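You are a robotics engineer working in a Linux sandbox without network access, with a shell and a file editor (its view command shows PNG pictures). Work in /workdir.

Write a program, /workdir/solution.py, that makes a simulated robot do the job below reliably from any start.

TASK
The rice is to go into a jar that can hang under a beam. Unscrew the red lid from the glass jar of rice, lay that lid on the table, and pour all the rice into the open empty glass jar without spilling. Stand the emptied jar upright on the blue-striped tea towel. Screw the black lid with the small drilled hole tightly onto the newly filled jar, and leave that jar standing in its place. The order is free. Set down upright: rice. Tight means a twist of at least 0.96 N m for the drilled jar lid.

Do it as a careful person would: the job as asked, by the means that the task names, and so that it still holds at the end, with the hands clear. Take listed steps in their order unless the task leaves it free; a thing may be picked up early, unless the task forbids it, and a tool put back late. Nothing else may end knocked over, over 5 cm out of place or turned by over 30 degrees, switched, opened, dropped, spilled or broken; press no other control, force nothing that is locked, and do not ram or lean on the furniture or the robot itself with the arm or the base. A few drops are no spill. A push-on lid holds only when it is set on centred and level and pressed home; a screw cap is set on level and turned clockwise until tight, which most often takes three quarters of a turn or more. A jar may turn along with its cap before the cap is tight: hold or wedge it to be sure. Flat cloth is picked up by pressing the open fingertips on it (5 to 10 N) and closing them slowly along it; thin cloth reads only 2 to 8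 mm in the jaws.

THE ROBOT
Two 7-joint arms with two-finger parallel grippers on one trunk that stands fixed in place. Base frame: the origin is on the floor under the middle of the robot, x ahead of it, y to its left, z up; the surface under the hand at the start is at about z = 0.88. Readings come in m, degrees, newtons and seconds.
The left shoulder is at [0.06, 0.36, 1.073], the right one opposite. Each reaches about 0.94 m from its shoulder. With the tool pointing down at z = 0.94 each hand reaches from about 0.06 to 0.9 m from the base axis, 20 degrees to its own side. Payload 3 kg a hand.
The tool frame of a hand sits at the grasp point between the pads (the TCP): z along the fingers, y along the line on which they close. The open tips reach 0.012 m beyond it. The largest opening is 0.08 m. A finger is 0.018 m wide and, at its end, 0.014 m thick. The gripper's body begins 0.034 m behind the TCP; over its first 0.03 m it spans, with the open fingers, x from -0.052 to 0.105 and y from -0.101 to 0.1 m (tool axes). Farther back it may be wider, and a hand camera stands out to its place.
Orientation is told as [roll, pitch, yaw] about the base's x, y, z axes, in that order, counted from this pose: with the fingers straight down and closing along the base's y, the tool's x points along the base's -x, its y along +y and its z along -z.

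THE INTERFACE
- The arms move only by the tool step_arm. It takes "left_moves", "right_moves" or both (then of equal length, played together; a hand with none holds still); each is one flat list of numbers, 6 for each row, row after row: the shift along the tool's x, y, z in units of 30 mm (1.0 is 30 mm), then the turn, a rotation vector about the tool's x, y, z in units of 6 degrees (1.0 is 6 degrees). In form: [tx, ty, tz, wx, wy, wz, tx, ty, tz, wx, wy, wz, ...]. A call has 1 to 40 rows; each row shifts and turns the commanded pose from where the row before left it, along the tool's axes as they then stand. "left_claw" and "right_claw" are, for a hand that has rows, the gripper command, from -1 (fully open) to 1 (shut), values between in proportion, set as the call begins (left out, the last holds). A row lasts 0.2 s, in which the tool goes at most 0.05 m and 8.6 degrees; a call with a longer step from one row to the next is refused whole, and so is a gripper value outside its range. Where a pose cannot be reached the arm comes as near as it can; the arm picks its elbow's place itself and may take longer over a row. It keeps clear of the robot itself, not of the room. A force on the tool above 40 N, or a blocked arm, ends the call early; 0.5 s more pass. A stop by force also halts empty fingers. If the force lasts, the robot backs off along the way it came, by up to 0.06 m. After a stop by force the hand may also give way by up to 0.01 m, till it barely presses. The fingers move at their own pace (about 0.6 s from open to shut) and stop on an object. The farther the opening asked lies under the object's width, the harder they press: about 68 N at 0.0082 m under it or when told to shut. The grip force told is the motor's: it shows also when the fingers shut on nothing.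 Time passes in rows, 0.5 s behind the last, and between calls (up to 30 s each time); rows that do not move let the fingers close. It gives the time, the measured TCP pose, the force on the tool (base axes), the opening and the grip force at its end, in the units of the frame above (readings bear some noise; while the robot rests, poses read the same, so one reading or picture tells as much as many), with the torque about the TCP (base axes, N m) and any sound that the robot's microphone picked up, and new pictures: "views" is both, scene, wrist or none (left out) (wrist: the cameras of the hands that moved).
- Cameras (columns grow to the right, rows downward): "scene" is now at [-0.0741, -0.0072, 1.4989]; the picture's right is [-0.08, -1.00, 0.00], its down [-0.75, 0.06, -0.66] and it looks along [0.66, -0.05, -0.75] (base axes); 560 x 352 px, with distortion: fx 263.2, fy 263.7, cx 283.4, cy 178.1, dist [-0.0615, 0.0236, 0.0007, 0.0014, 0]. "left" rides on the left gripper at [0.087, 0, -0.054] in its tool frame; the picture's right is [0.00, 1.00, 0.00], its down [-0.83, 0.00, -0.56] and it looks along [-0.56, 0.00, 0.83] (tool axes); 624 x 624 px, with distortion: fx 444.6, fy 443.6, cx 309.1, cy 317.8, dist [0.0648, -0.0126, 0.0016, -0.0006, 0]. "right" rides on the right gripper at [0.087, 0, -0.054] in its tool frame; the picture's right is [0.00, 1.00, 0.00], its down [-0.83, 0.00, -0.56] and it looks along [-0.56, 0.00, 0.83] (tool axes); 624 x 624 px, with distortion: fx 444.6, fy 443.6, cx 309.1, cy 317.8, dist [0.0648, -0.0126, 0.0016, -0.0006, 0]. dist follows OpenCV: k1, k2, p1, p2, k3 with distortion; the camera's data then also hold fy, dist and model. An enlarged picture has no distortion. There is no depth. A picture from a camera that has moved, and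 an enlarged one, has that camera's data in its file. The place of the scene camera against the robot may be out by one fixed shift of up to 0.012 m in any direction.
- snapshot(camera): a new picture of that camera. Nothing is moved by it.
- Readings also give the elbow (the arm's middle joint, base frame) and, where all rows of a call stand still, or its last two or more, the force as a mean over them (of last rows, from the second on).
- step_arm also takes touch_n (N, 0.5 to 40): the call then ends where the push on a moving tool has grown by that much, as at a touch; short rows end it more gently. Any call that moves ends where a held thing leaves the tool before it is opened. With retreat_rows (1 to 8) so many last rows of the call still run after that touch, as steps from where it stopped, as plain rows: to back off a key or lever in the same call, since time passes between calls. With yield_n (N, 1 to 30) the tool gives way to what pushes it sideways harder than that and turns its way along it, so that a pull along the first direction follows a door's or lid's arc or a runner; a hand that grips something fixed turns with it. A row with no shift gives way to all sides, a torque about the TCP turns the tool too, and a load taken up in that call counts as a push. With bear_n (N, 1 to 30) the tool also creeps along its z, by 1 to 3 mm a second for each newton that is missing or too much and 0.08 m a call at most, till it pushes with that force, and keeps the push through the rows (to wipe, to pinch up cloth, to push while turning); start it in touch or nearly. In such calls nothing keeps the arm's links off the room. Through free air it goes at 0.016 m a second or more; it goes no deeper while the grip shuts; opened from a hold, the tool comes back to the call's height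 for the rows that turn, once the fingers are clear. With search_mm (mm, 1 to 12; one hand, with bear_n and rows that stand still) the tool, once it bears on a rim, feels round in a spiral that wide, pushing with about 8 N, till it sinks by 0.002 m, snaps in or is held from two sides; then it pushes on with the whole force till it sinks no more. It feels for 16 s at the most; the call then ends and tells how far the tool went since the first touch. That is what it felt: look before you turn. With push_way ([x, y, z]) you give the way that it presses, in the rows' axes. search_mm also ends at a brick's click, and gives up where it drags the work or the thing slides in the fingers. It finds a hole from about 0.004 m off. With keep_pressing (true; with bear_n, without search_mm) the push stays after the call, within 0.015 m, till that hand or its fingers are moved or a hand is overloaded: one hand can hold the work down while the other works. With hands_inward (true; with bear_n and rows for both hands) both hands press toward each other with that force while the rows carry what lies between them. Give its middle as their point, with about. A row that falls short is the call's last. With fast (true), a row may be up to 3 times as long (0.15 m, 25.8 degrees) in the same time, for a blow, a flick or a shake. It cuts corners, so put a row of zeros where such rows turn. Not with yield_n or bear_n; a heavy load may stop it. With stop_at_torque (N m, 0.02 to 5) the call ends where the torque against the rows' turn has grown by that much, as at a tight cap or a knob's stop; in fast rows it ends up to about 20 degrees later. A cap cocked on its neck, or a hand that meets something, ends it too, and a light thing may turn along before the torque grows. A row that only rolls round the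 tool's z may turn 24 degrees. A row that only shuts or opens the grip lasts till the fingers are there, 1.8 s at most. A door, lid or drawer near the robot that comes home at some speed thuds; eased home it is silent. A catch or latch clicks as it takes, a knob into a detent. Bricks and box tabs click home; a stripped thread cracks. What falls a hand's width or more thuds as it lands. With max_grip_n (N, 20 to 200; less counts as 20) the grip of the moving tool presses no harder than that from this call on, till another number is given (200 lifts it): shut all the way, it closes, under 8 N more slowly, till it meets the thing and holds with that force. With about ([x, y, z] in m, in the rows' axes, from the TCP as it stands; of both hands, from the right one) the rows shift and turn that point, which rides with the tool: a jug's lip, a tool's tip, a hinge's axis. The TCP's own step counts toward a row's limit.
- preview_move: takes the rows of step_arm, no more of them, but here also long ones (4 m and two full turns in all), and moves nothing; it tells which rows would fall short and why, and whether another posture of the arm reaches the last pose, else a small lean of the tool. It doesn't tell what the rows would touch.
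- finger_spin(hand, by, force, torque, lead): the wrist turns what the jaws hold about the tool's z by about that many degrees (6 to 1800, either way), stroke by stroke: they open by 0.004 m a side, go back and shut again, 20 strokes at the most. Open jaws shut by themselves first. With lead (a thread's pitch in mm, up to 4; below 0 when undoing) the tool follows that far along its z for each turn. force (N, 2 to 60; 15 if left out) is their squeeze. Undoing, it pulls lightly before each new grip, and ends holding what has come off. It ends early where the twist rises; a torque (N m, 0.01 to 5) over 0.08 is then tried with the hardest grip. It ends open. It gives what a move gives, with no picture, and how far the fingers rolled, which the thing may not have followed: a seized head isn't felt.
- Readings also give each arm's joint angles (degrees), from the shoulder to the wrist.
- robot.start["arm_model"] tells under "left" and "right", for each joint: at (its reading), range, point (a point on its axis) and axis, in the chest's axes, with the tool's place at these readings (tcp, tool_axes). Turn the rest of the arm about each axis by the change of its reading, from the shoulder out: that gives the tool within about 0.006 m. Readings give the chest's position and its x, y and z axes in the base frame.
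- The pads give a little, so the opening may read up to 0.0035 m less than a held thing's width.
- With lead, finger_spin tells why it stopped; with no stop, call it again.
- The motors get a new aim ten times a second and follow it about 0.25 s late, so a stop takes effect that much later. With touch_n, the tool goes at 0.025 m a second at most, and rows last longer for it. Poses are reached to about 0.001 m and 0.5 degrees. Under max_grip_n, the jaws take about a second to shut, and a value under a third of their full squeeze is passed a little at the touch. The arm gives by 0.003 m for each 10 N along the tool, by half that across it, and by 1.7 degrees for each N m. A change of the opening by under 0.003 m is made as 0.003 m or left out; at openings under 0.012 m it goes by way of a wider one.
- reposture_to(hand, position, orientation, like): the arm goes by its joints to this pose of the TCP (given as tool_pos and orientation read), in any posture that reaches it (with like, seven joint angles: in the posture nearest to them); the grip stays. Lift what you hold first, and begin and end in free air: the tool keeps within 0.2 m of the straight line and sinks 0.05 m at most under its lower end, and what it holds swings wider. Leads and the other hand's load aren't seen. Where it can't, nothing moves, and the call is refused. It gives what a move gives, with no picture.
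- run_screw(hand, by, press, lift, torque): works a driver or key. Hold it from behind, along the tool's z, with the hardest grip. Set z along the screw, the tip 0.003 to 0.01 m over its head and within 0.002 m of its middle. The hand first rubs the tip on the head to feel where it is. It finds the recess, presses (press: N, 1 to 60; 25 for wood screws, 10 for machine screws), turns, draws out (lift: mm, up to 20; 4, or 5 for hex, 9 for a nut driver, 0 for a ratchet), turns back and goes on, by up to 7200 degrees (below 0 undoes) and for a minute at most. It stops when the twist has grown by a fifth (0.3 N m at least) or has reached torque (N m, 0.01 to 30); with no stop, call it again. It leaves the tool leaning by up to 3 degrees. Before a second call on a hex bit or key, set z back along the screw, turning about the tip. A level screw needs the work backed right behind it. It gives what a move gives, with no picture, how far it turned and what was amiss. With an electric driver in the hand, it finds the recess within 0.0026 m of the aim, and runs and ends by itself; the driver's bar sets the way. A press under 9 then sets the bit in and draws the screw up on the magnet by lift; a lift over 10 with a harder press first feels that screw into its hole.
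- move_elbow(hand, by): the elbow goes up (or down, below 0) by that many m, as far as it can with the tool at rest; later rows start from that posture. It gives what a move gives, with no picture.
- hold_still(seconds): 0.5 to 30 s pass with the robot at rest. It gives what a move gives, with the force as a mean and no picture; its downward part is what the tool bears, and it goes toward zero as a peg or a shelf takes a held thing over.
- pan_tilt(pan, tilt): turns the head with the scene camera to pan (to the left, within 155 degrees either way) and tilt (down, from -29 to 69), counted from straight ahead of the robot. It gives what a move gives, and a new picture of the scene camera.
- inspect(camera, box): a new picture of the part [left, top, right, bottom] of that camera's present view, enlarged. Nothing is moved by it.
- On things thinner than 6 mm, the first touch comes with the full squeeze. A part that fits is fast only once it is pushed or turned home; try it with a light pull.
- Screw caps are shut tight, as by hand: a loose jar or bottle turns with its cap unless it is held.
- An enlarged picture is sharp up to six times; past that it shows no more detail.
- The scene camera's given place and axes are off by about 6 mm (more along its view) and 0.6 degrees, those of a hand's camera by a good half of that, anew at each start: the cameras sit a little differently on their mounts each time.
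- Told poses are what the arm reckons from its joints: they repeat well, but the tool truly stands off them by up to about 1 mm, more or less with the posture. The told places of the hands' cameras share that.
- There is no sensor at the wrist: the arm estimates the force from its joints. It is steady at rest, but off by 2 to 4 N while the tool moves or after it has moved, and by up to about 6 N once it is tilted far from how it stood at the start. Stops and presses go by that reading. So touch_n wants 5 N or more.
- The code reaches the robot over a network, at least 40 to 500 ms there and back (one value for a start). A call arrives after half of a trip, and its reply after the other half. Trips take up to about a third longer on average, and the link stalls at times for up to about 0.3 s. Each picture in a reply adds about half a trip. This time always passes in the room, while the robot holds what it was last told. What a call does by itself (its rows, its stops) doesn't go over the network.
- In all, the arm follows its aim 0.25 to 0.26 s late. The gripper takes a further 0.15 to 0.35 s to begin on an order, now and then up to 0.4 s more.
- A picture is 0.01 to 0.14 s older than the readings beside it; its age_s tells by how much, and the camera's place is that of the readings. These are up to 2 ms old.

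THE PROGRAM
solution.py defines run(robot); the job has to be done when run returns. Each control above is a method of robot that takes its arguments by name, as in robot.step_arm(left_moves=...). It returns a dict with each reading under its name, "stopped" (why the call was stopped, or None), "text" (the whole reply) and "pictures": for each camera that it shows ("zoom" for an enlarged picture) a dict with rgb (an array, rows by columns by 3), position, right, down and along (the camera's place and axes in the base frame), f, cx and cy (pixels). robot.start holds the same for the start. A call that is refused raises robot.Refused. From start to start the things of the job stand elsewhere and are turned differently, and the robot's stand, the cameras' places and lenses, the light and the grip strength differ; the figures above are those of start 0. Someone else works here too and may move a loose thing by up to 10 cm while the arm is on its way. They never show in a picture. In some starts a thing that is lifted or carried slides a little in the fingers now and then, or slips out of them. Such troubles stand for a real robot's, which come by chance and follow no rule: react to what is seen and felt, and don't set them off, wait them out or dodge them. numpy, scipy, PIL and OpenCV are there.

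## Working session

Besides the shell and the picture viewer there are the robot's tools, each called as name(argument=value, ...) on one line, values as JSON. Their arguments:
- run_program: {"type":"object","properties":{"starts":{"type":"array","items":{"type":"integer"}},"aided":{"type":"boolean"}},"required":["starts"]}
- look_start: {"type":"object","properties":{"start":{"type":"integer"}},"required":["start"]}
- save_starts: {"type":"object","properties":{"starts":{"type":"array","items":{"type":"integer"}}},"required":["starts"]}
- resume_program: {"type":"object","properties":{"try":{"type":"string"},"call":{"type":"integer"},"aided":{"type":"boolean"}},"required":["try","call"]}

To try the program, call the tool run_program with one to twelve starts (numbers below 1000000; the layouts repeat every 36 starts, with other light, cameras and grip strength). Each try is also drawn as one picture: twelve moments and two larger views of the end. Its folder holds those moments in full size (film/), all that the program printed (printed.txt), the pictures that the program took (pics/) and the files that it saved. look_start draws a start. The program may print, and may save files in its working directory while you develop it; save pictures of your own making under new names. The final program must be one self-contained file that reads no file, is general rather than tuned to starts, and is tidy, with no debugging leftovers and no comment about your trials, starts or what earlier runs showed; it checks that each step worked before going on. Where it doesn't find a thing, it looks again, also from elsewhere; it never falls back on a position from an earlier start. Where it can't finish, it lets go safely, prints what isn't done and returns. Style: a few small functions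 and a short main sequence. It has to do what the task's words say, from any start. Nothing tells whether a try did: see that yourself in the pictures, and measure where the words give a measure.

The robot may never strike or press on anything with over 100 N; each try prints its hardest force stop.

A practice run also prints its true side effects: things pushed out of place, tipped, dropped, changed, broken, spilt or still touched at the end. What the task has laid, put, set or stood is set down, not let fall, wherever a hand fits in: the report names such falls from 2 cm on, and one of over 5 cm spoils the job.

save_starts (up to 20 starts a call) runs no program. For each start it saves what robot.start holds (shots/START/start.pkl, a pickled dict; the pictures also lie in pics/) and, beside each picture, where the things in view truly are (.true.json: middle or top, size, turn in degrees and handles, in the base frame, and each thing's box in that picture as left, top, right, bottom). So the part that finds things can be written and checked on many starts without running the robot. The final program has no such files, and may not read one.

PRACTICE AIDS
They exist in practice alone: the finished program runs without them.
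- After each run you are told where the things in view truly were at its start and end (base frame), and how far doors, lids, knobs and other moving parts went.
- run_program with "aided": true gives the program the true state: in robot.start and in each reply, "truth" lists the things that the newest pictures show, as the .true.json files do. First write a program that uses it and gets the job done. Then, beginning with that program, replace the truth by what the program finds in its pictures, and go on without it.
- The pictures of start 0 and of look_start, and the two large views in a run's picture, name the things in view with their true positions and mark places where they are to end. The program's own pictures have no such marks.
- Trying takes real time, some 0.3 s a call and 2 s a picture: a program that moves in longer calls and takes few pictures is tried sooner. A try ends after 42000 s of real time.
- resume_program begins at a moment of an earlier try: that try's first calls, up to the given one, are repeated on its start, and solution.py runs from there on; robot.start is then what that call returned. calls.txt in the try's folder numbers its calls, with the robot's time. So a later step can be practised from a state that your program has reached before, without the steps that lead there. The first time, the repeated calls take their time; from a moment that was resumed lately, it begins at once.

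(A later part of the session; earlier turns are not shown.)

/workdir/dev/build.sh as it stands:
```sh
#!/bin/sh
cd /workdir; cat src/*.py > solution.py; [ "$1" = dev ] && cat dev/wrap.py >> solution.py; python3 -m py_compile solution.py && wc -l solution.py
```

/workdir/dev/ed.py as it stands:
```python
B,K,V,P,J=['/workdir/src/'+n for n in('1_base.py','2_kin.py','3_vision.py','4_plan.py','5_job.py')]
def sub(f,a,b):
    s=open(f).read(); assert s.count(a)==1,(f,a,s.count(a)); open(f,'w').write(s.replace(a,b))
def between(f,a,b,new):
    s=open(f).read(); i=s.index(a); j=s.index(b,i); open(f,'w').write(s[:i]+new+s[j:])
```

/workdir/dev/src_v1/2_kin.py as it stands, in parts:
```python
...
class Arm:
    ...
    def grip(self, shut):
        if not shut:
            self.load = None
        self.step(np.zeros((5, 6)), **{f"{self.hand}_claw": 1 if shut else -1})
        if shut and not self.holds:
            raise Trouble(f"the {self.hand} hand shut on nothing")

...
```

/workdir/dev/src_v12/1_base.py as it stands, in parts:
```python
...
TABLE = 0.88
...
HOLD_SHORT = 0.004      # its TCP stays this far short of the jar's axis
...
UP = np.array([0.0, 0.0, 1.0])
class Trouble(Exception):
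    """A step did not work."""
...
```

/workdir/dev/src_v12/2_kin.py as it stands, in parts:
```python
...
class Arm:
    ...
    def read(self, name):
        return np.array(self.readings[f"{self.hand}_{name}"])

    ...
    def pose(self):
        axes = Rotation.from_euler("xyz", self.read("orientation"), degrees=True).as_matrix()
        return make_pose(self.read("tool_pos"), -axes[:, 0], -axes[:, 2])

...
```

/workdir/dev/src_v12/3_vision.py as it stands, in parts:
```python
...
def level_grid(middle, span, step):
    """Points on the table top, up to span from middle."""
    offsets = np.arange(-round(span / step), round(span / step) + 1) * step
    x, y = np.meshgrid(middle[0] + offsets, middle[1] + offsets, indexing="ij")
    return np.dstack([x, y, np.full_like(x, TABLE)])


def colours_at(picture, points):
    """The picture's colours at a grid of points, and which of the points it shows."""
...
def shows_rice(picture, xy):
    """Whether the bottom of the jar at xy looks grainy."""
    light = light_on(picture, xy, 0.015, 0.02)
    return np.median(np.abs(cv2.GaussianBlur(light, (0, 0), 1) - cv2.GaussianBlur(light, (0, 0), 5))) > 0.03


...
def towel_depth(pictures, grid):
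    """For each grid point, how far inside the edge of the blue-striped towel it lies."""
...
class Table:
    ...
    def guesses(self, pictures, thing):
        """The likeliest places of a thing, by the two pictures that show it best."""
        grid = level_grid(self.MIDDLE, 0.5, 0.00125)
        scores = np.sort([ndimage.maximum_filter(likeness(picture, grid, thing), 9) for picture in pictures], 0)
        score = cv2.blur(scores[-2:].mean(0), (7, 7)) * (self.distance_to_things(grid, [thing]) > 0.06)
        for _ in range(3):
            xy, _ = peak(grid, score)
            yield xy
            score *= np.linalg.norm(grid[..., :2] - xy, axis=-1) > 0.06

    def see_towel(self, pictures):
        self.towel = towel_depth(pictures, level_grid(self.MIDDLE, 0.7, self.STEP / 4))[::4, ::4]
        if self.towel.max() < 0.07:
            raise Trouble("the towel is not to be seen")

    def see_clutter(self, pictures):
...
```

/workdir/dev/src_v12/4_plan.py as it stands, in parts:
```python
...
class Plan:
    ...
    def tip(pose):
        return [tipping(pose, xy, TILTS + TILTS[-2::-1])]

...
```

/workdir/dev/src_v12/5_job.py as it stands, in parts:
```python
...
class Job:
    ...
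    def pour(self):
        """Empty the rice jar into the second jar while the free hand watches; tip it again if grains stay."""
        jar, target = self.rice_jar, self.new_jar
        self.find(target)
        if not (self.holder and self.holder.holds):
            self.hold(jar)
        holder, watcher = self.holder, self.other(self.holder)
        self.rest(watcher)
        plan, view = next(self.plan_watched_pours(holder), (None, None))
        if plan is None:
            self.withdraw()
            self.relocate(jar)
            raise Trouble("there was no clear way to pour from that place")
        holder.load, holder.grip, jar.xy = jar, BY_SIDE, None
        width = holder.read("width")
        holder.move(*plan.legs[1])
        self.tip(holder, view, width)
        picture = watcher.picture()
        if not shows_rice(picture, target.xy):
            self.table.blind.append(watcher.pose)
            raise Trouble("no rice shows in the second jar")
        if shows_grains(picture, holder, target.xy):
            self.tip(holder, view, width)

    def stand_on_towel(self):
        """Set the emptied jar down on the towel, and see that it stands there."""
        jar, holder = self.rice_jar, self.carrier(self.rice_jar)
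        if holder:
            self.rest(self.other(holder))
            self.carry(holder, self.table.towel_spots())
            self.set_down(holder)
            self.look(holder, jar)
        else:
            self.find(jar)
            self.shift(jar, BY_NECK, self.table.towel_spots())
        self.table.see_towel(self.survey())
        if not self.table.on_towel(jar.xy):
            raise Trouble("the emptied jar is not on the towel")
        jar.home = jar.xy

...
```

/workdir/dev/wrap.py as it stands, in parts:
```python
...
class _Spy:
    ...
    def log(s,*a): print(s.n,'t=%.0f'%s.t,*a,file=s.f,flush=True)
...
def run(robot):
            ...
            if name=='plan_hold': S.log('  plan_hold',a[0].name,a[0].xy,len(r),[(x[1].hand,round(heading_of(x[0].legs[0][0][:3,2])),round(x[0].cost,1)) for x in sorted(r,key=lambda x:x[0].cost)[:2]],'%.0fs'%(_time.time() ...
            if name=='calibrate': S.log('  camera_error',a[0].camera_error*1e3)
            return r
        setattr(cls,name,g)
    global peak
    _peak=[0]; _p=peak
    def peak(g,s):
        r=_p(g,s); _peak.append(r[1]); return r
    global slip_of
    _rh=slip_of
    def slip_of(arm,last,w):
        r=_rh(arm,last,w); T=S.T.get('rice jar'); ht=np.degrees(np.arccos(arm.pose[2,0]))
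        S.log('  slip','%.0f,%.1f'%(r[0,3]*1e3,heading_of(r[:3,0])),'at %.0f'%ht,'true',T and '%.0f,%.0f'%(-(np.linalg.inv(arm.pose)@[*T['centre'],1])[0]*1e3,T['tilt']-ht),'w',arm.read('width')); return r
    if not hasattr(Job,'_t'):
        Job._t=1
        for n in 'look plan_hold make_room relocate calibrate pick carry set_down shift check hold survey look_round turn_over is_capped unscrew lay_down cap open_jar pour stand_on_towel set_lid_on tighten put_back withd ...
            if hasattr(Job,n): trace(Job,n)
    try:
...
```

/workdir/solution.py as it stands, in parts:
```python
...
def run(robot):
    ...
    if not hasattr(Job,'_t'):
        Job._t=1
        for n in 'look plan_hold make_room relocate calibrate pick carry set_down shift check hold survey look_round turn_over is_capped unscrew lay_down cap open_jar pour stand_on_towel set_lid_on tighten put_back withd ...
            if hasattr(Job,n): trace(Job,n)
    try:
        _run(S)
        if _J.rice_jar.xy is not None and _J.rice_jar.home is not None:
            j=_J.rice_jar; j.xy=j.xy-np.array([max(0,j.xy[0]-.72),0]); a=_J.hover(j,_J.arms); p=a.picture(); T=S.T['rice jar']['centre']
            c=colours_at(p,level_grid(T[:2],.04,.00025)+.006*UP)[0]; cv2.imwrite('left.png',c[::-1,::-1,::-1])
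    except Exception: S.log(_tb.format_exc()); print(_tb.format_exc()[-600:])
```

run_program(starts=[296,332,327,316,299,305,308,325], aided=true)

```text
start 296: the program ran to its end; ended at 545 s after 275 calls; force stops 0; side effects: none; picture: runs/053_start296/film.png
truly, at the start (base frame, m): rice jar middle [0.232, -0.047, 0.942], turned -163.0 degrees; jam jar middle [0.506, 0.05, 0.942], turned -35.0 degrees; tea towel middle [0.672, 0.25, 0.881], its own corners [[0.488, 0.379, 0.882], [0.486, 0.136, 0.881], [0.847, 0.127, 0.882], [0.85, 0.37, 0.882]], 100% lying open; jar lid middle [0.232, -0.047, 1.001], turned -163.0 degrees; drill driver chuck middle [0.613, -0.455, 1.098], turned to 0.0 degrees (shut 0.0, open 360.0); timber block middle [0.54, -0.16, 0.902], turned -86.0 degrees
truly, at the end (base frame, m): rice jar middle [0.667, 0.255, 0.943], turned -164.0 degrees; jam jar middle [0.506, 0.051, 0.942], turned -37.0 degrees; tea towel middle [0.672, 0.25, 0.881], its own corners [[0.488, 0.379, 0.882], [0.486, 0.136, 0.881], [0.847, 0.127, 0.882], [0.85, 0.37, 0.882]], 100% lying open; gear slider middle [0.564, -0.54, 1.133], slid to 0.0 (shut 0.0, open 0.01); drill driver direction switch middle [0.568, -0.526, 1.062], slid to 0.004 (shut -0.004, open 0.004); drill driver chuck middle [0.613, -0.455, 1.098], turned to 0.0 degrees (shut 0.0, open 360.0); drilled jar lid middle [0.506, 0.051, 1.001], turned 99.0 degrees; drill driver middle [0.56, -0.536, 1.017], turned 55.0 degrees; drill driver trigger middle [0.58, -0.513, 1.043], slid to -0.0 (shut 0.0, open 0.009); battery pack middle [0.574, -0.523, 0.906], turned 53.0 degrees
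truly, parts that move: drill driver chuck turns from 0 (shut) to 360 (open) degrees: 0 at the start, 0 to 0 on the way, 0 at the end; drill driver direction switch slides from -4 (shut) to 4 (open) mm: 4 at the start, 4 to 4 on the way, 4 at the end; drill driver trigger slides from 0 (shut) to 9 (open) mm: -0 at the start, -0 to -0 on the way, -0 at the end; drill driver battery release turns from 0 (shut) to 10 (open) degrees: -0 at the start, -0 to -0 on the way, -0 at the end; gear slider slides from 0 (shut) to 10 (open) mm: 0 at the start, 0 to 0 on the way, 0 at the end
Done.
[ WARN:0@878.341] global loadsave.cpp:1063 imwrite_ Unsupported depth image for selected encoder is fallbacked to CV_8U.

start 332: the program ran to its end; ended at 804 s after 380 calls; force stops 0; side effects: none; picture: runs/053_start332/film.png
truly, at the start (base frame, m): rice jar middle [0.232, -0.047, 0.942], turned -163.0 degrees; jam jar middle [0.506, 0.05, 0.942], turned -35.0 degrees; tea towel middle [0.672, 0.25, 0.881], its own corners [[0.488, 0.379, 0.882], [0.486, 0.136, 0.881], [0.847, 0.127, 0.882], [0.85, 0.37, 0.882]], 100% lying open; jar lid middle [0.232, -0.047, 1.001], turned -163.0 degrees; drill driver chuck middle [0.613, -0.455, 1.098], turned to 0.0 degrees (shut 0.0, open 360.0)
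truly, at the end (base frame, m): rice jar middle [0.63, 0.259, 0.943], turned 166.0 degrees; jam jar middle [0.506, 0.05, 0.942], turned -36.0 degrees; tea towel middle [0.672, 0.25, 0.881], its own corners [[0.488, 0.379, 0.882], [0.486, 0.136, 0.881], [0.847, 0.127, 0.882], [0.85, 0.37, 0.882]], 100% lying open; gear slider middle [0.564, -0.54, 1.133], slid to 0.0 (shut 0.0, open 0.01); drilled jar lid middle [0.506, 0.05, 1.001], turned 110.0 degrees; drill driver chuck middle [0.613, -0.455, 1.098], turned to 0.0 degrees (shut 0.0, open 360.0); drill driver middle [0.56, -0.536, 1.017], turned 55.0 degrees; drill driver trigger middle [0.58, -0.513, 1.043], slid to -0.0 (shut 0.0, open 0.009); jar lid middle [0.36, 0.339, 0.885], turned -101.0 degrees; battery pack middle [0.574, -0.523, 0.906], turned 53.0 degrees
truly, parts that move: drill driver chuck turns from 0 (shut) to 360 (open) degrees: 0 at the start, 0 to 0 on the way, 0 at the end; gear slider slides from 0 (shut) to 10 (open) mm: 0 at the start, 0 to 0 on the way, 0 at the end; drill driver trigger slides from 0 (shut) to 9 (open) mm: -0 at the start, -0 to -0 on the way, -0 at the end; drill driver direction switch slides from -4 (shut) to 4 (open) mm: 4 at the start, 4 to 4 on the way, 4 at the end
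While unscrewing the red lid and laying it down: the red lid slipped out of the hand.
While unscrewing the red lid and laying it down: the red lid slipped out of the hand.
Done.
[ WARN:0@1011.781] global loadsave.cpp:1063 imwrite_ Unsupported depth image for selected encoder is fallbacked to CV_8U.

start 327: the program ran to its end; ended at 526 s after 273 calls; force stops 0; side effects: none; picture: runs/053_start327/film.png
truly, at the start (base frame, m): rice jar middle [0.701, -0.281, 0.942], turned 102.0 degrees; jam jar middle [0.662, -0.106, 0.942], turned 85.0 degrees; tea towel middle [0.617, 0.404, 0.881], its own corners [[0.396, 0.366, 0.882], [0.566, 0.192, 0.881], [0.827, 0.441, 0.882], [0.657, 0.615, 0.882]], 100% lying open; jar lid middle [0.701, -0.281, 1.001], turned 102.0 degrees
truly, at the end (base frame, m): rice jar middle [0.603, 0.418, 0.943], turned -168.0 degrees; jam jar middle [0.66, -0.107, 0.942], turned 82.0 degrees; tea towel middle [0.617, 0.404, 0.881], its own corners [[0.396, 0.366, 0.882], [0.566, 0.192, 0.881], [0.827, 0.441, 0.882], [0.657, 0.615, 0.882]], 100% lying open
truly, parts that move: drill driver chuck turns from 0 (shut) to 360 (open) degrees: 0 at the start, 0 to 0 on the way, 0 at the end; gear slider slides from 0 (shut) to 10 (open) mm: 0 at the start, 0 to 0 on the way, 0 at the end; drill driver direction switch slides from -4 (shut) to 4 (open) mm: 4 at the start, 4 to 4 on the way, 4 at the end; drill driver trigger slides from 0 (shut) to 9 (open) mm: -0 at the start, -0 to -0 on the way, -0 at the end; drill driver battery release turns from 0 (shut) to 10 (open) degrees: -0 at the start, -0 to -0 on the way, -0 at the end
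Done.
[ WARN:0@761.439] global loadsave.cpp:1063 imwrite_ Unsupported depth image for selected encoder is fallbacked to CV_8U.

start 316: the program ran to its end; ended at 529 s after 269 calls; force stops 0; side effects: none; picture: runs/053_start316/film.png
truly, at the start (base frame, m): rice jar middle [0.608, -0.266, 0.942], turned 58.0 degrees; jam jar middle [0.45, -0.067, 0.942], turned 101.0 degrees; tea towel middle [0.546, 0.404, 0.881], its own corners [[0.325, 0.366, 0.882], [0.495, 0.192, 0.881], [0.757, 0.441, 0.882], [0.587, 0.615, 0.882]], 100% lying open; jar lid middle [0.608, -0.266, 1.001], turned 58.0 degrees
truly, at the end (base frame, m): rice jar middle [0.538, 0.417, 0.943], turned 148.0 degrees; jam jar middle [0.452, -0.067, 0.942], turned 99.0 degrees; tea towel middle [0.546, 0.404, 0.881], its own corners [[0.325, 0.366, 0.882], [0.495, 0.192, 0.881], [0.757, 0.441, 0.882], [0.587, 0.615, 0.882]], 100% lying open
truly, parts that move: drill driver chuck turns from 0 (shut) to 360 (open) degrees: 0 at the start, 0 to 0 on the way, 0 at the end; gear slider slides from 0 (shut) to 10 (open) mm: 0 at the start, 0 to 0 on the way, 0 at the end; drill driver direction switch slides from -4 (shut) to 4 (open) mm: 4 at the start, 4 to 4 on the way, 4 at the end; drill driver trigger slides from 0 (shut) to 9 (open) mm: -0 at the start, -0 to -0 on the way, -0 at the end; drill driver battery release turns from 0 (shut) to 10 (open) degrees: -0 at the start, -0 to -0 on the way, -0 at the end
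Done.
[ WARN:0@773.150] global loadsave.cpp:1063 imwrite_ Unsupported depth image for selected encoder is fallbacked to CV_8U.

start 299: the program ran to its end; ended at 544 s after 275 calls; force stops 0; side effects: none; picture: runs/053_start299/film.png
truly, at the start (base frame, m): rice jar middle [0.425, -0.336, 0.942], turned 110.0 degrees; jam jar middle [0.416, 0.036, 0.942], turned -49.0 degrees; tea towel middle [0.722, 0.199, 0.881], its own corners [[0.538, 0.329, 0.882], [0.536, 0.086, 0.881], [0.897, 0.077, 0.882], [0.9, 0.32, 0.882]], 100% lying open; jar lid middle [0.425, -0.336, 1.001], turned 110.0 degrees; drill driver chuck middle [0.663, -0.505, 1.098], turned to 0.0 degrees (shut 0.0, open 360.0); gear slider middle [0.614, -0.591, 1.133], slid to 0.0 (shut 0.0, open 0.01); timber block middle [0.59, -0.21, 0.902], turned -86.0 degrees; drill driver direction switch middle [0.617, -0.576, 1.062], slid to 0.004 (shut -0.004, open 0.004); drill driver trigger middle [0.63, -0.563, 1.043], slid to -0.0 (shut 0.0, open 0.009); drill driver middle [0.61, -0.586, 1.017], turned 55.0 degrees; wood screw middle [0.564, -0.4, 0.887], turned 16.0 degrees; wood screw middle [0.553, -0.401, 0.887], turned -29.0 degrees; wood screw middle [0.596, -0.399, 0.887], turned 166.0 degrees; wood screw middle [0.578, -0.401, 0.887], turned -19.0 degrees; screw tin middle [0.58, -0.4, 0.888], turned -90.0 degrees; wood screw middle [0.607, -0.401, 0.887], turned -149.0 degrees
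truly, at the end (base frame, m): rice jar middle [0.727, 0.209, 0.943], turned 178.0 degrees; jam jar middle [0.411, 0.036, 0.942], turned -50.0 degrees; tea towel middle [0.722, 0.199, 0.881], its own corners [[0.538, 0.329, 0.882], [0.536, 0.086, 0.881], [0.897, 0.077, 0.882], [0.9, 0.32, 0.882]], 100% lying open; gear slider middle [0.614, -0.591, 1.133], slid to 0.0 (shut 0.0, open 0.01); drill driver chuck middle [0.663, -0.505, 1.098], turned to 0.0 degrees (shut 0.0, open 360.0); drill driver direction switch middle [0.617, -0.576, 1.062], slid to 0.004 (shut -0.004, open 0.004); drill driver middle [0.61, -0.586, 1.017], turned 55.0 degrees; drill driver trigger middle [0.63, -0.563, 1.043], slid to -0.0 (shut 0.0, open 0.009); drilled jar lid middle [0.411, 0.036, 1.001], turned 130.0 degrees
truly, parts that move: drill driver chuck turns from 0 (shut) to 360 (open) degrees: 0 at the start, 0 to 0 on the way, 0 at the end; gear slider slides from 0 (shut) to 10 (open) mm: 0 at the start, 0 to 0 on the way, 0 at the end; drill driver direction switch slides from -4 (shut) to 4 (open) mm: 4 at the start, 4 to 4 on the way, 4 at the end; drill driver trigger slides from 0 (shut) to 9 (open) mm: -0 at the start, -0 to -0 on the way, -0 at the end; drill driver battery release turns from 0 (shut) to 10 (open) degrees: -0 at the start, -0 to -0 on the way, -0 at the end
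Done.
[ WARN:0@909.026] global loadsave.cpp:1063 imwrite_ Unsupported depth image for selected encoder is fallbacked to CV_8U.

start 305: the program ran to its end; ended at 504 s after 266 calls; force stops 0; side effects: none; picture: runs/053_start305/film.png
truly, at the start (base frame, m): rice jar middle [0.403, -0.368, 0.942], turned -1.0 degrees; jam jar middle [0.34, 0.026, 0.942], turned 84.0 degrees; tea towel middle [0.672, 0.199, 0.881], its own corners [[0.488, 0.329, 0.882], [0.486, 0.086, 0.881], [0.847, 0.077, 0.882], [0.85, 0.32, 0.882]], 100% lying open; jar lid middle [0.403, -0.368, 1.001], turned -1.0 degrees; drill driver chuck middle [0.613, -0.505, 1.098], turned to 0.0 degrees (shut 0.0, open 360.0); gear slider middle [0.564, -0.591, 1.133], slid to 0.0 (shut 0.0, open 0.01)
truly, at the end (base frame, m): rice jar middle [0.672, 0.203, 0.943], turned -1.0 degrees; jam jar middle [0.34, 0.026, 0.942], turned 81.0 degrees; tea towel middle [0.672, 0.199, 0.881], its own corners [[0.488, 0.329, 0.882], [0.486, 0.086, 0.881], [0.847, 0.077, 0.882], [0.85, 0.32, 0.882]], 100% lying open; gear slider middle [0.564, -0.591, 1.133], slid to 0.0 (shut 0.0, open 0.01); drill driver chuck middle [0.613, -0.505, 1.098], turned to 0.0 degrees (shut 0.0, open 360.0); drill driver direction switch middle [0.567, -0.576, 1.062], slid to 0.004 (shut -0.004, open 0.004); drill driver middle [0.56, -0.586, 1.017], turned 55.0 degrees; drill driver trigger middle [0.58, -0.563, 1.043], slid to -0.0 (shut 0.0, open 0.009); drilled jar lid middle [0.34, 0.026, 1.001], turned 93.0 degrees; battery pack middle [0.574, -0.573, 0.906], turned 53.0 degrees; drill driver battery release middle [0.602, -0.524, 0.91], turned to -0.0 degrees (shut 0.0, open 10.0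)
truly, parts that move: drill driver chuck turns from 0 (shut) to 360 (open) degrees: 0 at the start, 0 to 0 on the way, 0 at the end; gear slider slides from 0 (shut) to 10 (open) mm: 0 at the start, 0 to 0 on the way, 0 at the end; drill driver trigger slides from 0 (shut) to 9 (open) mm: -0 at the start, -0 to -0 on the way, -0 at the end; drill driver battery release turns from 0 (shut) to 10 (open) degrees: -0 at the start, -0 to -0 on the way, -0 at the end; drill driver direction switch slides from -4 (shut) to 4 (open) mm: 4 at the start, 4 to 4 on the way, 4 at the end
Done.
[ WARN:0@692.953] global loadsave.cpp:1063 imwrite_ Unsupported depth image for selected encoder is fallbacked to CV_8U.

start 308: the program ran to its end; ended at 663 s after 280 calls; force stops 0; side effects: none; picture: runs/053_start308/film.png
truly, at the start (base frame, m): rice jar middle [0.466, -0.343, 0.942], turned 27.0 degrees; jam jar middle [0.494, -0.016, 0.942], turned 42.0 degrees; tea towel middle [0.722, 0.2, 0.881], its own corners [[0.538, 0.329, 0.882], [0.536, 0.086, 0.881], [0.897, 0.077, 0.882], [0.9, 0.32, 0.882]], 100% lying open; jar lid middle [0.466, -0.343, 1.001], turned 27.0 degrees; drill driver chuck middle [0.663, -0.505, 1.098], turned to 0.0 degrees (shut 0.0, open 360.0); gear slider middle [0.614, -0.59, 1.133], slid to 0.0 (shut 0.0, open 0.01)
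truly, at the end (base frame, m): rice jar middle [0.727, 0.21, 0.943], turned 58.0 degrees; jam jar middle [0.498, -0.013, 0.942], turned 43.0 degrees; tea towel middle [0.722, 0.2, 0.881], its own corners [[0.538, 0.329, 0.882], [0.536, 0.086, 0.881], [0.897, 0.077, 0.882], [0.9, 0.32, 0.882]], 100% lying open; gear slider middle [0.614, -0.59, 1.133], slid to 0.0 (shut 0.0, open 0.01); drill driver chuck middle [0.663, -0.505, 1.098], turned to 0.0 degrees (shut 0.0, open 360.0); drill driver direction switch middle [0.618, -0.576, 1.062], slid to 0.004 (shut -0.004, open 0.004); drill driver middle [0.61, -0.586, 1.017], turned 55.0 degrees; drill driver trigger middle [0.63, -0.563, 1.043], slid to -0.0 (shut 0.0, open 0.009); drilled jar lid middle [0.498, -0.013, 1.001], turned 102.0 degrees
truly, parts that move: drill driver chuck turns from 0 (shut) to 360 (open) degrees: 0 at the start, 0 to 0 on the way, 0 at the end; gear slider slides from 0 (shut) to 10 (open) mm: 0 at the start, 0 to 0 on the way, 0 at the end; drill driver direction switch slides from -4 (shut) to 4 (open) mm: 4 at the start, 4 to 4 on the way, 4 at the end; drill driver trigger slides from 0 (shut) to 9 (open) mm: -0 at the start, -0 to -0 on the way, -0 at the end; drill driver battery release turns from 0 (shut) to 10 (open) degrees: -0 at the start, -0 to -0 on the way, -0 at the end
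Done.
[ WARN:0@1005.104] global loadsave.cpp:1063 imwrite_ Unsupported depth image for selected encoder is fallbacked to CV_8U.

start 325: the program ran to its end; ended at 561 s after 286 calls; force stops 0; side effects: none; picture: runs/053_start325/film.png
truly, at the start (base frame, m): rice jar middle [0.361, -0.346, 0.942], turned 161.0 degrees; jam jar middle [0.344, -0.096, 0.942], turned -82.0 degrees; tea towel middle [0.672, 0.199, 0.881], its own corners [[0.488, 0.329, 0.882], [0.486, 0.086, 0.881], [0.847, 0.077, 0.882], [0.85, 0.32, 0.882]], 100% lying open; drill driver chuck middle [0.613, -0.505, 1.098], turned to 0.0 degrees (shut 0.0, open 360.0); jar lid middle [0.361, -0.346, 1.001], turned 161.0 degrees; drill driver trigger middle [0.58, -0.563, 1.043], slid to -0.0 (shut 0.0, open 0.009); drill driver middle [0.56, -0.586, 1.017], turned 55.0 degrees; timber block middle [0.54, -0.21, 0.902], turned -86.0 degrees; wood screw middle [0.514, -0.4, 0.887], turned 16.0 degrees; drilled jar lid middle [0.34, 0.14, 0.885], turned -90.0 degrees; wood screw middle [0.503, -0.4, 0.887], turned -29.0 degrees; wood screw middle [0.546, -0.399, 0.887], turned 166.0 degrees; wood screw middle [0.528, -0.401, 0.887], turned -19.0 degrees; screw tin middle [0.53, -0.4, 0.888], turned -90.0 degrees; wood screw middle [0.557, -0.401, 0.887], turned -149.0 degrees
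truly, at the end (base frame, m): rice jar middle [0.669, 0.205, 0.943], turned -136.0 degrees; jam jar middle [0.346, -0.093, 0.942], turned -80.0 degrees; tea towel middle [0.672, 0.199, 0.881], its own corners [[0.488, 0.329, 0.882], [0.486, 0.086, 0.881], [0.847, 0.077, 0.882], [0.85, 0.32, 0.882]], 100% lying open; gear slider middle [0.564, -0.591, 1.133], slid to 0.0 (shut 0.0, open 0.01); drill driver chuck middle [0.613, -0.505, 1.098], turned to 0.0 degrees (shut 0.0, open 360.0); drill driver middle [0.56, -0.586, 1.017], turned 55.0 degrees; drill driver trigger middle [0.58, -0.563, 1.043], slid to -0.0 (shut 0.0, open 0.009); battery pack middle [0.574, -0.573, 0.906], turned 53.0 degrees
truly, parts that move: drill driver chuck turns from 0 (shut) to 360 (open) degrees: 0 at the start, 0 to 0 on the way, 0 at the end; drill driver trigger slides from 0 (shut) to 9 (open) mm: -0 at the start, -0 to -0 on the way, -0 at the end; drill driver battery release turns from 0 (shut) to 10 (open) degrees: -0 at the start, -0 to -0 on the way, -0 at the end; gear slider slides from 0 (shut) to 10 (open) mm: 0 at the start, 0 to 0 on the way, 0 at the end; drill driver direction switch slides from -4 (shut) to 4 (open) mm: 4 at the start, 4 to 4 on the way, 4 at the end
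Done.
[ WARN:0@916.377] global loadsave.cpp:1063 imwrite_ Unsupported depth image for selected encoder is fallbacked to CV_8U.
```

```bash
cd /workdir; cp -r src dev/src_v12; python3 dev/sum.py 053 | cut -c1-170 | grep -v "torque grew\|  cam" | sed 's/  slips.*/&/' | awk '/slips/{print "  tips",(NF-1)/7; next}{print}'; cat > dev/left2.py <<'E'
import sys,glob,cv2,numpy as np
ims=[]
for f in sorted(f for a in sys.argv[1:] for f in glob.glob(f'/workdir/runs/{a}*/left.png')):
    im=cv2.imread(f); cv2.putText(im,f.split('/')[-2],(3,14),0,.5,(0,255,255)); ims.append(im)
while len(ims)%4: ims.append(0*ims[0])
cv2.imwrite('/workdir/dev/v.png',np.vstack([np.hstack(ims[i:i+4]) for i in range(0,len(ims),4)]))
E
python3 dev/left2.py 053; sed -i "s/cv2.imwrite('left.png',c\[::-1,::-1,::-1\])/cv2.imwrite('left.png',c[::-1,::-1,::-1].astype(np.uint8))/" dev/wrap.py
```

```text
== 053_start296 ['267', 't=534']
  tips 1
   82 t=132 shift rice jar  
== 053_start299 ['267', 't=533']
  tips 1
   77 t=123 shift rice jar  
   213 t=430    left [0.4117, 0.0349, 1.0134] F [0.4, 1.3, 2.2] Tz -0.12 -0.03 w 0.0684 g 68.0 ft hand): it sank and bears again, or is held from two sides; the commanded
== 053_start305 ['256', 't=488']
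  tips 1
== 053_start308 ['273', 't=648']
  tips 1
   83 t=164 shift rice jar  
   264 t=632    moved jam jar [0.498, -0.013, 0.942] tilt 0 FREE (was [0.498, -0.016, 0.943])
   264 t=632    moved drilled jar lid [0.498, -0.013, 1.001] tilt 0 FREE (was [0.498, -0.016, 1.001])
== 053_start316 ['263', 't=519']
  tips 2
== 053_start325 ['280', 't=550']
  tips 1
   86 t=136 shift rice jar  
   225 t=449    right [0.3453, -0.0932, 1.013] F [0.3, -0.2, 2.1] Tz -0.05 0.04 w 0.0684 g 68.1 ght hand): it sank and bears again, or is held from two sides; the command
== 053_start327 ['266', 't=515']
  tips 2
== 053_start332 ['372', 't=790']
  tips 1
   116 t=230   !! carry the red lid slipped out of the hand 
   116 t=230   !! lay_down the red lid slipped out of the hand 
   116 t=230   !! open_jar the red lid slipped out of the hand 
   162 t=311 shift red lid  
   170 t=346   !! carry the red lid slipped out of the hand 
   170 t=346   !! shift the red lid slipped out of the hand 
   170 t=346   !! lay_down the red lid slipped out of the hand 
   170 t=346   !! open_jar the red lid slipped out of the hand 
   210 t=418 shift red lid  
   319 t=675    right [0.5063, 0.0502, 1.0136] F [-0.2, 0.5, 1.6] Tz -0.06 -0.01 w 0.0673 g 61.7 ght hand): it sank and bears again, or is held from two sides; the comman
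   sounds {'heard: thud'}
```

View /workdir/dev/v.png

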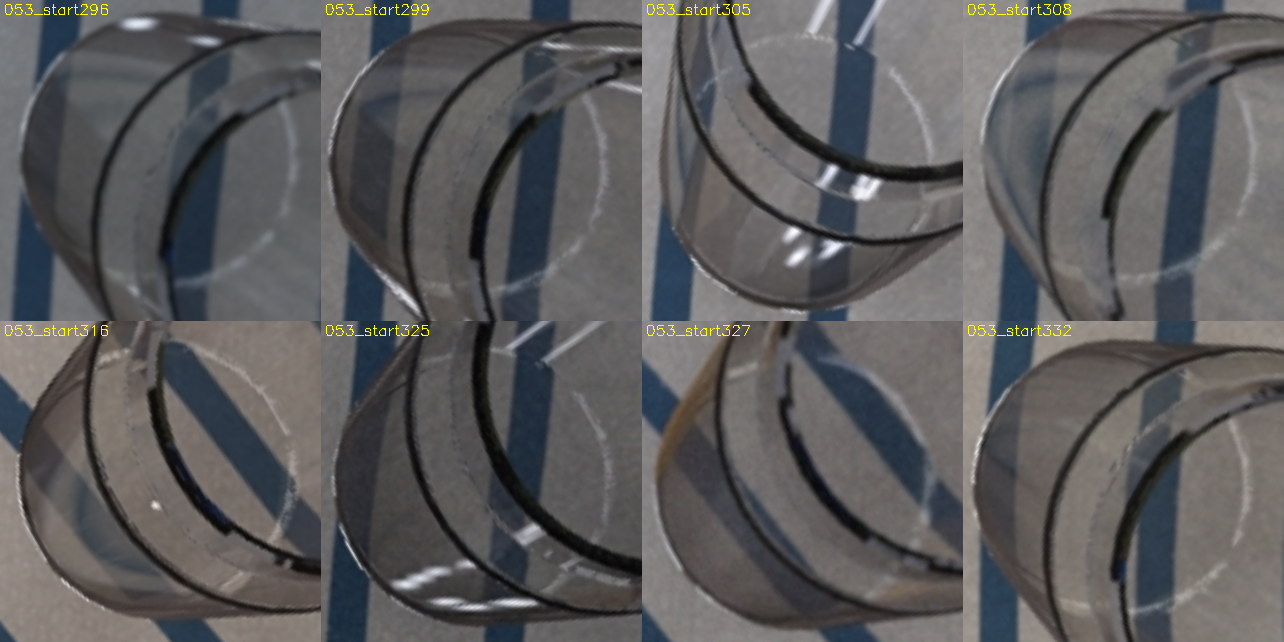

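```bash
cd /workdir && python3 - <<'E'
exec(open('/workdir/dev/ed.py').read())
sub(J,'''        self.tip(holder, view, width)
        picture = watcher.picture()
        if not shows_rice(picture, target.xy):
            self.table.blind.append(watcher.pose)
            raise Trouble("no rice shows in the second jar")
        if shows_grains(picture, holder, target.xy):
            self.tip(holder, view, width)
''','''        for _ in range(3):
            self.tip(holder, view, width)
            picture = watcher.picture()
            if not shows_rice(picture, target.xy):
                self.table.blind.append(watcher.pose)
                raise Trouble("no rice shows in the second jar")
            if not shows_grains(picture, holder, target.xy):
                return
        print("Specks still show in the rice jar: a few grains may have stayed in it.")
''')
sub(V,'''        self.towel = towel_depth(pictures, level_grid(self.MIDDLE, 0.7, self.STEP / 4))[::4, ::4]
        if self.towel.max() < 0.07:
            raise Trouble("the towel is not to be seen")
''','''        depth = towel_depth(pictures, level_grid(self.MIDDLE, 0.7, self.STEP / 4))[::4, ::4]
        if depth.max() < 0.07:
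            raise Trouble("the towel is not to be seen")
        self.towel = depth
''')
sub(J,'''"""Set the emptied jar down on the towel, and see that it stands there."""''','''"""Set the emptied jar on the towel, by its neck if it was left elsewhere, and see that it stands there."""''')
s=open('dev/wrap.py').read()
s=s.replace("    global slip_of\n","""    global shows_grains
    _sg=shows_grains
    def shows_grains(p,arm,xy):
        r=_sg(p,arm,xy); b=(arm.pose@[0.004-arm.grip.height,0,HOLD_SHORT,1])[:3]; S.log('  grains',r)
        cv2.imwrite('bottom%d.png'%S.n,colours_at(p,level_grid(b,.04,.00025)+(b[2]-TABLE)*UP)[0][::-1,::-1,::-1].astype(np.uint8)); return r
    global slip_of
""")
open('dev/wrap.py','w').write(s)
E
dev/build.sh dev; awk 'length>120{print FILENAME": "FNR}' src/*.py
```

```text
1363 solution.py
```

run_program(starts=[263,269,316,337,342,331], aided=true)

```text
start 263: the program ran to its end; ended at 654 s after 275 calls; force stops 0; side effects: none; picture: runs/054_start263/film.png
truly, at the start (base frame, m): rice jar middle [0.425, -0.336, 0.942], turned 111.0 degrees; jam jar middle [0.416, 0.036, 0.942], turned -49.0 degrees; tea towel middle [0.722, 0.2, 0.881], its own corners [[0.538, 0.329, 0.882], [0.536, 0.086, 0.881], [0.897, 0.077, 0.882], [0.9, 0.32, 0.882]], 100% lying open; jar lid middle [0.425, -0.336, 1.001], turned 110.0 degrees; drilled jar lid middle [0.39, 0.14, 0.885], turned -90.0 degrees; drill driver chuck middle [0.663, -0.505, 1.098], turned to 0.0 degrees (shut 0.0, open 360.0)
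truly, at the end (base frame, m): rice jar middle [0.723, 0.21, 0.943], turned 170.0 degrees; jam jar middle [0.413, 0.037, 0.942], turned -51.0 degrees; tea towel middle [0.722, 0.2, 0.881], its own corners [[0.538, 0.329, 0.882], [0.536, 0.086, 0.881], [0.897, 0.077, 0.882], [0.9, 0.32, 0.882]], 100% lying open; gear slider middle [0.614, -0.59, 1.133], slid to 0.0 (shut 0.0, open 0.01); drill driver chuck middle [0.663, -0.505, 1.098], turned to 0.0 degrees (shut 0.0, open 360.0); drill driver direction switch middle [0.618, -0.576, 1.062], slid to 0.004 (shut -0.004, open 0.004); drill driver middle [0.61, -0.586, 1.017], turned 55.0 degrees; drill driver trigger middle [0.63, -0.563, 1.043], slid to -0.0 (shut 0.0, open 0.009); drilled jar lid middle [0.413, 0.037, 1.001], turned 128.0 degrees
truly, parts that move: drill driver chuck turns from 0 (shut) to 360 (open) degrees: 0 at the start, 0 to 0 on the way, 0 at the end; drill driver trigger slides from 0 (shut) to 9 (open) mm: -0 at the start, -0 to -0 on the way, -0 at the end; gear slider slides from 0 (shut) to 10 (open) mm: 0 at the start, 0 to 0 on the way, 0 at the end; drill driver direction switch slides from -4 (shut) to 4 (open) mm: 4 at the start, 4 to 4 on the way, 4 at the end; drill driver battery release turns from 0 (shut) to 10 (open) degrees: -0 at the start, -0 to -0 on the way, -0 at the end
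Done.

start 269: the program ran to its end; ended at 615 s after 305 calls; force stops 0; side effects: none; picture: runs/054_start269/film.png
truly, at the start (base frame, m): rice jar middle [0.403, -0.368, 0.942], turned -1.0 degrees; jam jar middle [0.34, 0.026, 0.942], turned 84.0 degrees; tea towel middle [0.672, 0.199, 0.881], its own corners [[0.488, 0.329, 0.882], [0.486, 0.086, 0.881], [0.847, 0.077, 0.882], [0.85, 0.32, 0.882]], 100% lying open; drill driver chuck middle [0.613, -0.505, 1.098], turned to 0.0 degrees (shut 0.0, open 360.0); jar lid middle [0.403, -0.368, 1.001], turned -1.0 degrees; drill driver trigger middle [0.58, -0.563, 1.043], slid to -0.0 (shut 0.0, open 0.009); drill driver middle [0.56, -0.586, 1.017], turned 55.0 degrees
truly, at the end (base frame, m): rice jar middle [0.675, 0.216, 0.943], turned -1.0 degrees; jam jar middle [0.339, 0.027, 0.942], turned 81.0 degrees; tea towel middle [0.672, 0.199, 0.881], its own corners [[0.488, 0.329, 0.882], [0.486, 0.086, 0.881], [0.847, 0.077, 0.882], [0.85, 0.32, 0.882]], 100% lying open; gear slider middle [0.564, -0.591, 1.133], slid to 0.0 (shut 0.0, open 0.01); drill driver chuck middle [0.613, -0.505, 1.098], turned to 0.0 degrees (shut 0.0, open 360.0); drill driver middle [0.56, -0.586, 1.017], turned 55.0 degrees; drill driver trigger middle [0.58, -0.563, 1.043], slid to -0.0 (shut 0.0, open 0.009); drilled jar lid middle [0.339, 0.027, 1.001], turned 79.0 degrees; battery pack middle [0.574, -0.573, 0.906], turned 53.0 degrees
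truly, parts that move: drill driver chuck turns from 0 (shut) to 360 (open) degrees: 0 at the start, 0 to 0 on the way, 0 at the end; drill driver trigger slides from 0 (shut) to 9 (open) mm: -0 at the start, -0 to -0 on the way, -0 at the end; drill driver battery release turns from 0 (shut) to 10 (open) degrees: -0 at the start, -0 to -0 on the way, -0 at the end; gear slider slides from 0 (shut) to 10 (open) mm: 0 at the start, 0 to 0 on the way, 0 at the end; drill driver direction switch slides from -4 (shut) to 4 (open) mm: 4 at the start, 4 to 4 on the way, 4 at the end
Specks still show in the rice jar: a few grains may have stayed in it.
Done.

start 316: the program ran to its end; ended at 490 s after 251 calls; force stops 0; side effects: none; picture: runs/054_start316/film.png
truly, at the start (base frame, m): rice jar middle [0.608, -0.266, 0.942], turned 58.0 degrees; jam jar middle [0.45, -0.067, 0.942], turned 101.0 degrees; tea towel middle [0.546, 0.404, 0.881], its own corners [[0.325, 0.366, 0.882], [0.495, 0.192, 0.881], [0.757, 0.441, 0.882], [0.587, 0.615, 0.882]], 100% lying open; jar lid middle [0.608, -0.266, 1.001], turned 58.0 degrees
truly, at the end (base frame, m): rice jar middle [0.54, 0.419, 0.943], turned 148.0 degrees; jam jar middle [0.451, -0.068, 0.942], turned 99.0 degrees; tea towel middle [0.546, 0.404, 0.881], its own corners [[0.325, 0.366, 0.882], [0.495, 0.192, 0.881], [0.757, 0.441, 0.882], [0.587, 0.615, 0.882]], 100% lying open
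truly, parts that move: drill driver chuck turns from 0 (shut) to 360 (open) degrees: 0 at the start, 0 to 0 on the way, 0 at the end; gear slider slides from 0 (shut) to 10 (open) mm: 0 at the start, 0 to 0 on the way, 0 at the end; drill driver direction switch slides from -4 (shut) to 4 (open) mm: 4 at the start, 4 to 4 on the way, 4 at the end; drill driver trigger slides from 0 (shut) to 9 (open) mm: -0 at the start, -0 to -0 on the way, -0 at the end; drill driver battery release turns from 0 (shut) to 10 (open) degrees: -0 at the start, -0 to -0 on the way, -0 at the end
Done.

start 337: the program ran to its end; ended at 519 s after 259 calls; force stops 0; side effects: none; picture: runs/054_start337/film.png
truly, at the start (base frame, m): rice jar middle [0.74, -0.359, 0.942], turned 121.0 degrees; jam jar middle [0.664, -0.059, 0.942], turned -170.0 degrees; tea towel middle [0.688, 0.333, 0.881], its own corners [[0.466, 0.295, 0.882], [0.637, 0.122, 0.881], [0.898, 0.371, 0.882], [0.728, 0.544, 0.882]], 100% lying open
truly, at the end (base frame, m): rice jar middle [0.68, 0.351, 0.944], turned 151.0 degrees; jam jar middle [0.663, -0.059, 0.942], turned -173.0 degrees; tea towel middle [0.688, 0.333, 0.881], its own corners [[0.466, 0.295, 0.882], [0.637, 0.122, 0.881], [0.898, 0.371, 0.882], [0.728, 0.544, 0.882]], 100% lying open; drilled jar lid middle [0.663, -0.059, 1.001], turned 145.0 degrees
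truly, parts that move: drill driver chuck turns from 0 (shut) to 360 (open) degrees: 0 at the start, 0 to 0 on the way, 0 at the end; drill driver trigger slides from 0 (shut) to 9 (open) mm: -0 at the start, -0 to -0 on the way, -0 at the end; drill driver battery release turns from 0 (shut) to 10 (open) degrees: -0 at the start, -0 to -0 on the way, -0 at the end
Done.

start 342: the program ran to its end; ended at 922 s after 416 calls; force stops 0; side effects: jar a was pushed out of place; picture: runs/054_start342/film.png
truly, at the start (base frame, m): rice jar middle [0.682, -0.052, 0.942], turned -68.0 degrees; jam jar middle [0.754, -0.274, 0.942], turned -151.0 degrees; tea towel middle [0.758, 0.333, 0.881], its own corners [[0.537, 0.295, 0.882], [0.707, 0.122, 0.881], [0.969, 0.371, 0.882], [0.799, 0.544, 0.882]], 100% lying open
truly, at the end (base frame, m): rice jar middle [0.755, 0.337, 0.944], turned -9.0 degrees; jam jar middle [0.553, -0.079, 0.942], turned -150.0 degrees; tea towel middle [0.758, 0.333, 0.881], its own corners [[0.537, 0.295, 0.882], [0.707, 0.122, 0.881], [0.969, 0.371, 0.882], [0.799, 0.544, 0.882]], 100% lying open
While unscrewing the red lid and laying it down: the second jar slipped out of the hand.
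While tightening the black lid: the second jar is not where it was.
While tightening the black lid: the second jar is not where it was.
While tightening the black lid: the second jar is not where it was.
While tightening the black lid: the second jar is not where it was.
While tightening the black lid: the second jar is not where it was.
Not done: tightening the black lid; leaving the filled jar in its place

start 331: the program ran to its end; ended at 572 s after 290 calls; force stops 0; side effects: none; picture: runs/054_start331/film.png
truly, at the start (base frame, m): rice jar middle [0.406, -0.298, 0.942], turned -76.0 degrees; jam jar middle [0.573, -0.011, 0.942], turned 87.0 degrees; tea towel middle [0.822, 0.249, 0.881], its own corners [[0.638, 0.379, 0.882], [0.636, 0.136, 0.881], [0.997, 0.127, 0.882], [1.0, 0.37, 0.882]], 100% lying open; jar lid middle [0.406, -0.298, 1.001], turned -76.0 degrees; drilled jar lid middle [0.49, 0.19, 0.885], turned -90.0 degrees
truly, at the end (base frame, m): rice jar middle [0.815, 0.257, 0.943], turned -16.0 degrees; jam jar middle [0.577, -0.006, 0.942], turned 98.0 degrees; tea towel middle [0.822, 0.249, 0.881], its own corners [[0.638, 0.379, 0.882], [0.636, 0.136, 0.881], [0.997, 0.127, 0.882], [1.0, 0.37, 0.882]], 100% lying open; drilled jar lid middle [0.577, -0.006, 1.001], turned 110.0 degrees; drill driver direction switch middle [0.717, -0.526, 1.062], slid to 0.004 (shut -0.004, open 0.004); drill driver middle [0.71, -0.536, 1.017], turned 55.0 degrees; drill driver chuck middle [0.763, -0.455, 1.098], turned to 0.0 degrees (shut 0.0, open 360.0); drill driver trigger middle [0.73, -0.513, 1.043], slid to -0.0 (shut 0.0, open 0.009)
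truly, parts that move: drill driver chuck turns from 0 (shut) to 360 (open) degrees: 0 at the start, 0 to 0 on the way, 0 at the end; drill driver direction switch slides from -4 (shut) to 4 (open) mm: 4 at the start, 4 to 4 on the way, 4 at the end; drill driver trigger slides from 0 (shut) to 9 (open) mm: -0 at the start, -0 to -0 on the way, -0 at the end; gear slider slides from 0 (shut) to 10 (open) mm: 0 at the start, 0 to 0 on the way, 0 at the end; drill driver battery release turns from 0 (shut) to 10 (open) degrees: -0 at the start, -0 to -0 on the way, -0 at the end
Done.
```

```bash
cd /workdir; cp -r src dev/src_v13; sed -n '/set_lid_on/,$p' runs/054_start342/log.txt | cut -c1-200 | head -70; grep -c grains runs/054*/log.txt
```

```text
233 t=548 set_lid_on
233 t=548 is_capped second jar black lid
233 t=548 make_room black lid
233 t=548 cap second jar black lid
236 t=558 pick left black lid 
237 t=558   look left black lid [0.567 0.056] shift 0.7 match 0.71 err [ 1. -1.] tool [-1.  1.]
239 t=563    left {'touch_n': 8} [0.5669, 0.0558, 0.8939] F [0.8, -0.6, -0.2] Tz 0.01 -0.19 w 0.0799 g 0.0 
241 t=571    moved drilled jar lid [0.549, -0.079, 1.138] tilt 0  in left [1 0 7]
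242 t=571   look left second jar [ 0.5501 -0.0802] shift 0.0 match 0.67 err [ 1.1 -0.2] tool [-0.2  1.1]
244 t=578    left {'touch_n': 6} [0.5505, -0.0803, 1.0181] F [0.0, 1.5, 2.5] Tz -0.09 0.06 w 0.0662 g 67.9 eft hand): the force on the tool changed by as much as was asked; the commanded pose now l
246 t=581    left {'touch_n': 6} [0.5501, -0.0803, 1.018] F [0.5, 2.0, 1.4] Tz 0.02 0.09 w 0.0662 g 67.8 ft hand): the force on the tool changed by as much as was asked; the commanded pose now li
247 t=598    moved jam jar [0.55, -0.079, 0.944] tilt 3  in left [-1  2 76]
247 t=598    left {'bear_n': 10, 'search_mm': 5} [0.5474, -0.077, 1.0197] F [3.8, -0.5, 7.1] Tz -0.01 -0.02 w 0.0662 g 67.6  lid -44.0 [0.547, -0.076, 1.012] jar -150.0
248 t=601    moved jam jar [0.553, -0.079, 0.942] tilt 0  in left [-1  5 78]
248 t=601    moved drilled jar lid [0.546, -0.075, 1.007] tilt 15  in left [ 2 -1 12]
250 t=603   look left second jar [ 0.5481 -0.0812] shift 2.2 match 0.48 err [-4.9 -2.2] tool [-2.1 -5. ]
250 t=603 tighten
250 t=603 hold second jar
250 t=603   plan_hold second jar [ 0.5481 -0.0812] 24 [('left', -105, np.float64(10.9)), ('left', -105, np.float64(10.9))] 3s
256 t=615   !! look the second jar is not where it was 0.44
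256 t=615   !! hold the second jar is not where it was 
256 t=615   !! tighten the second jar is not where it was 
256 t=615 withdraw
260 t=625 tighten
260 t=625 hold second jar
260 t=625 survey
260 t=625 withdraw
284 t=664   look left second jar [ 0.5478 -0.0808] shift 5.7 match 0.48 err [-5.2 -1.8] tool [-1.8 -5.2]
284 t=664   plan_hold second jar [ 0.5478 -0.0808] 24 [('left', 0, np.float64(11.3)), ('left', 0, np.float64(11.3))] 4s
290 t=680   !! look the second jar is not where it was 0.41
290 t=680   !! hold the second jar is not where it was 
290 t=680   !! tighten the second jar is not where it was 
290 t=680 withdraw
294 t=689 tighten
294 t=689 hold second jar
294 t=689 survey
294 t=689 withdraw
319 t=735   look left second jar [ 0.5475 -0.0808] shift 10.2 match 0.47 err [-5.5 -1.8] tool [-1.8 -5.5]
319 t=735   plan_hold second jar [ 0.5475 -0.0808] 24 [('left', -60, np.float64(11.8)), ('left', -60, np.float64(11.9))] 3s
325 t=748   !! look the second jar is not where it was 0.43
325 t=748   !! hold the second jar is not where it was 
325 t=748   !! tighten the second jar is not where it was 
325 t=748 withdraw
330 t=760 tighten
330 t=760 hold second jar
330 t=760 survey
330 t=760 withdraw
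354 t=798   look left second jar [ 0.5488 -0.0813] shift 5.6 match 0.47 err [-4.2 -2.3] tool [-2.3 -4.2]
354 t=798   plan_hold second jar [ 0.5488 -0.0813] 24 [('right', 60, np.float64(12.4)), ('right', 60, np.float64(12.4))] 3s
362 t=817   !! look the second jar is not where it was 0.39
362 t=817   !! hold the second jar is not where it was 
362 t=817   !! tighten the second jar is not where it was 
362 t=817 withdraw
367 t=829 tighten
367 t=829 hold second jar
367 t=829 survey
367 t=829 withdraw
393 t=874   look left second jar [ 0.546  -0.0767] shift 11.7 match 0.47 err [-7.   2.3] tool [ 2.2 -7. ]
393 t=874   plan_hold second jar [ 0.546  -0.0767] 24 [('left', -105, np.float64(30.9)), ('left', -105, np.float64(30.9))] 4s
399 t=887   look left second jar [ 0.5485 -0.0828] shift 6.5 match 0.44 err [-4.5 -3.8] tool [0.  3.4]
404 t=896   !! look the second jar is not where it was 0.42
404 t=896   !! hold the second jar is not where it was 
404 t=896   !! tighten the second jar is not where it was 
404 t=896 withdraw
runs/054_start263/log.txt:1
runs/054_start269/log.txt:3
runs/054_start316/log.txt:1
runs/054_start331/log.txt:3
runs/054_start337/log.txt:1
runs/054_start342/log.txt:1
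```

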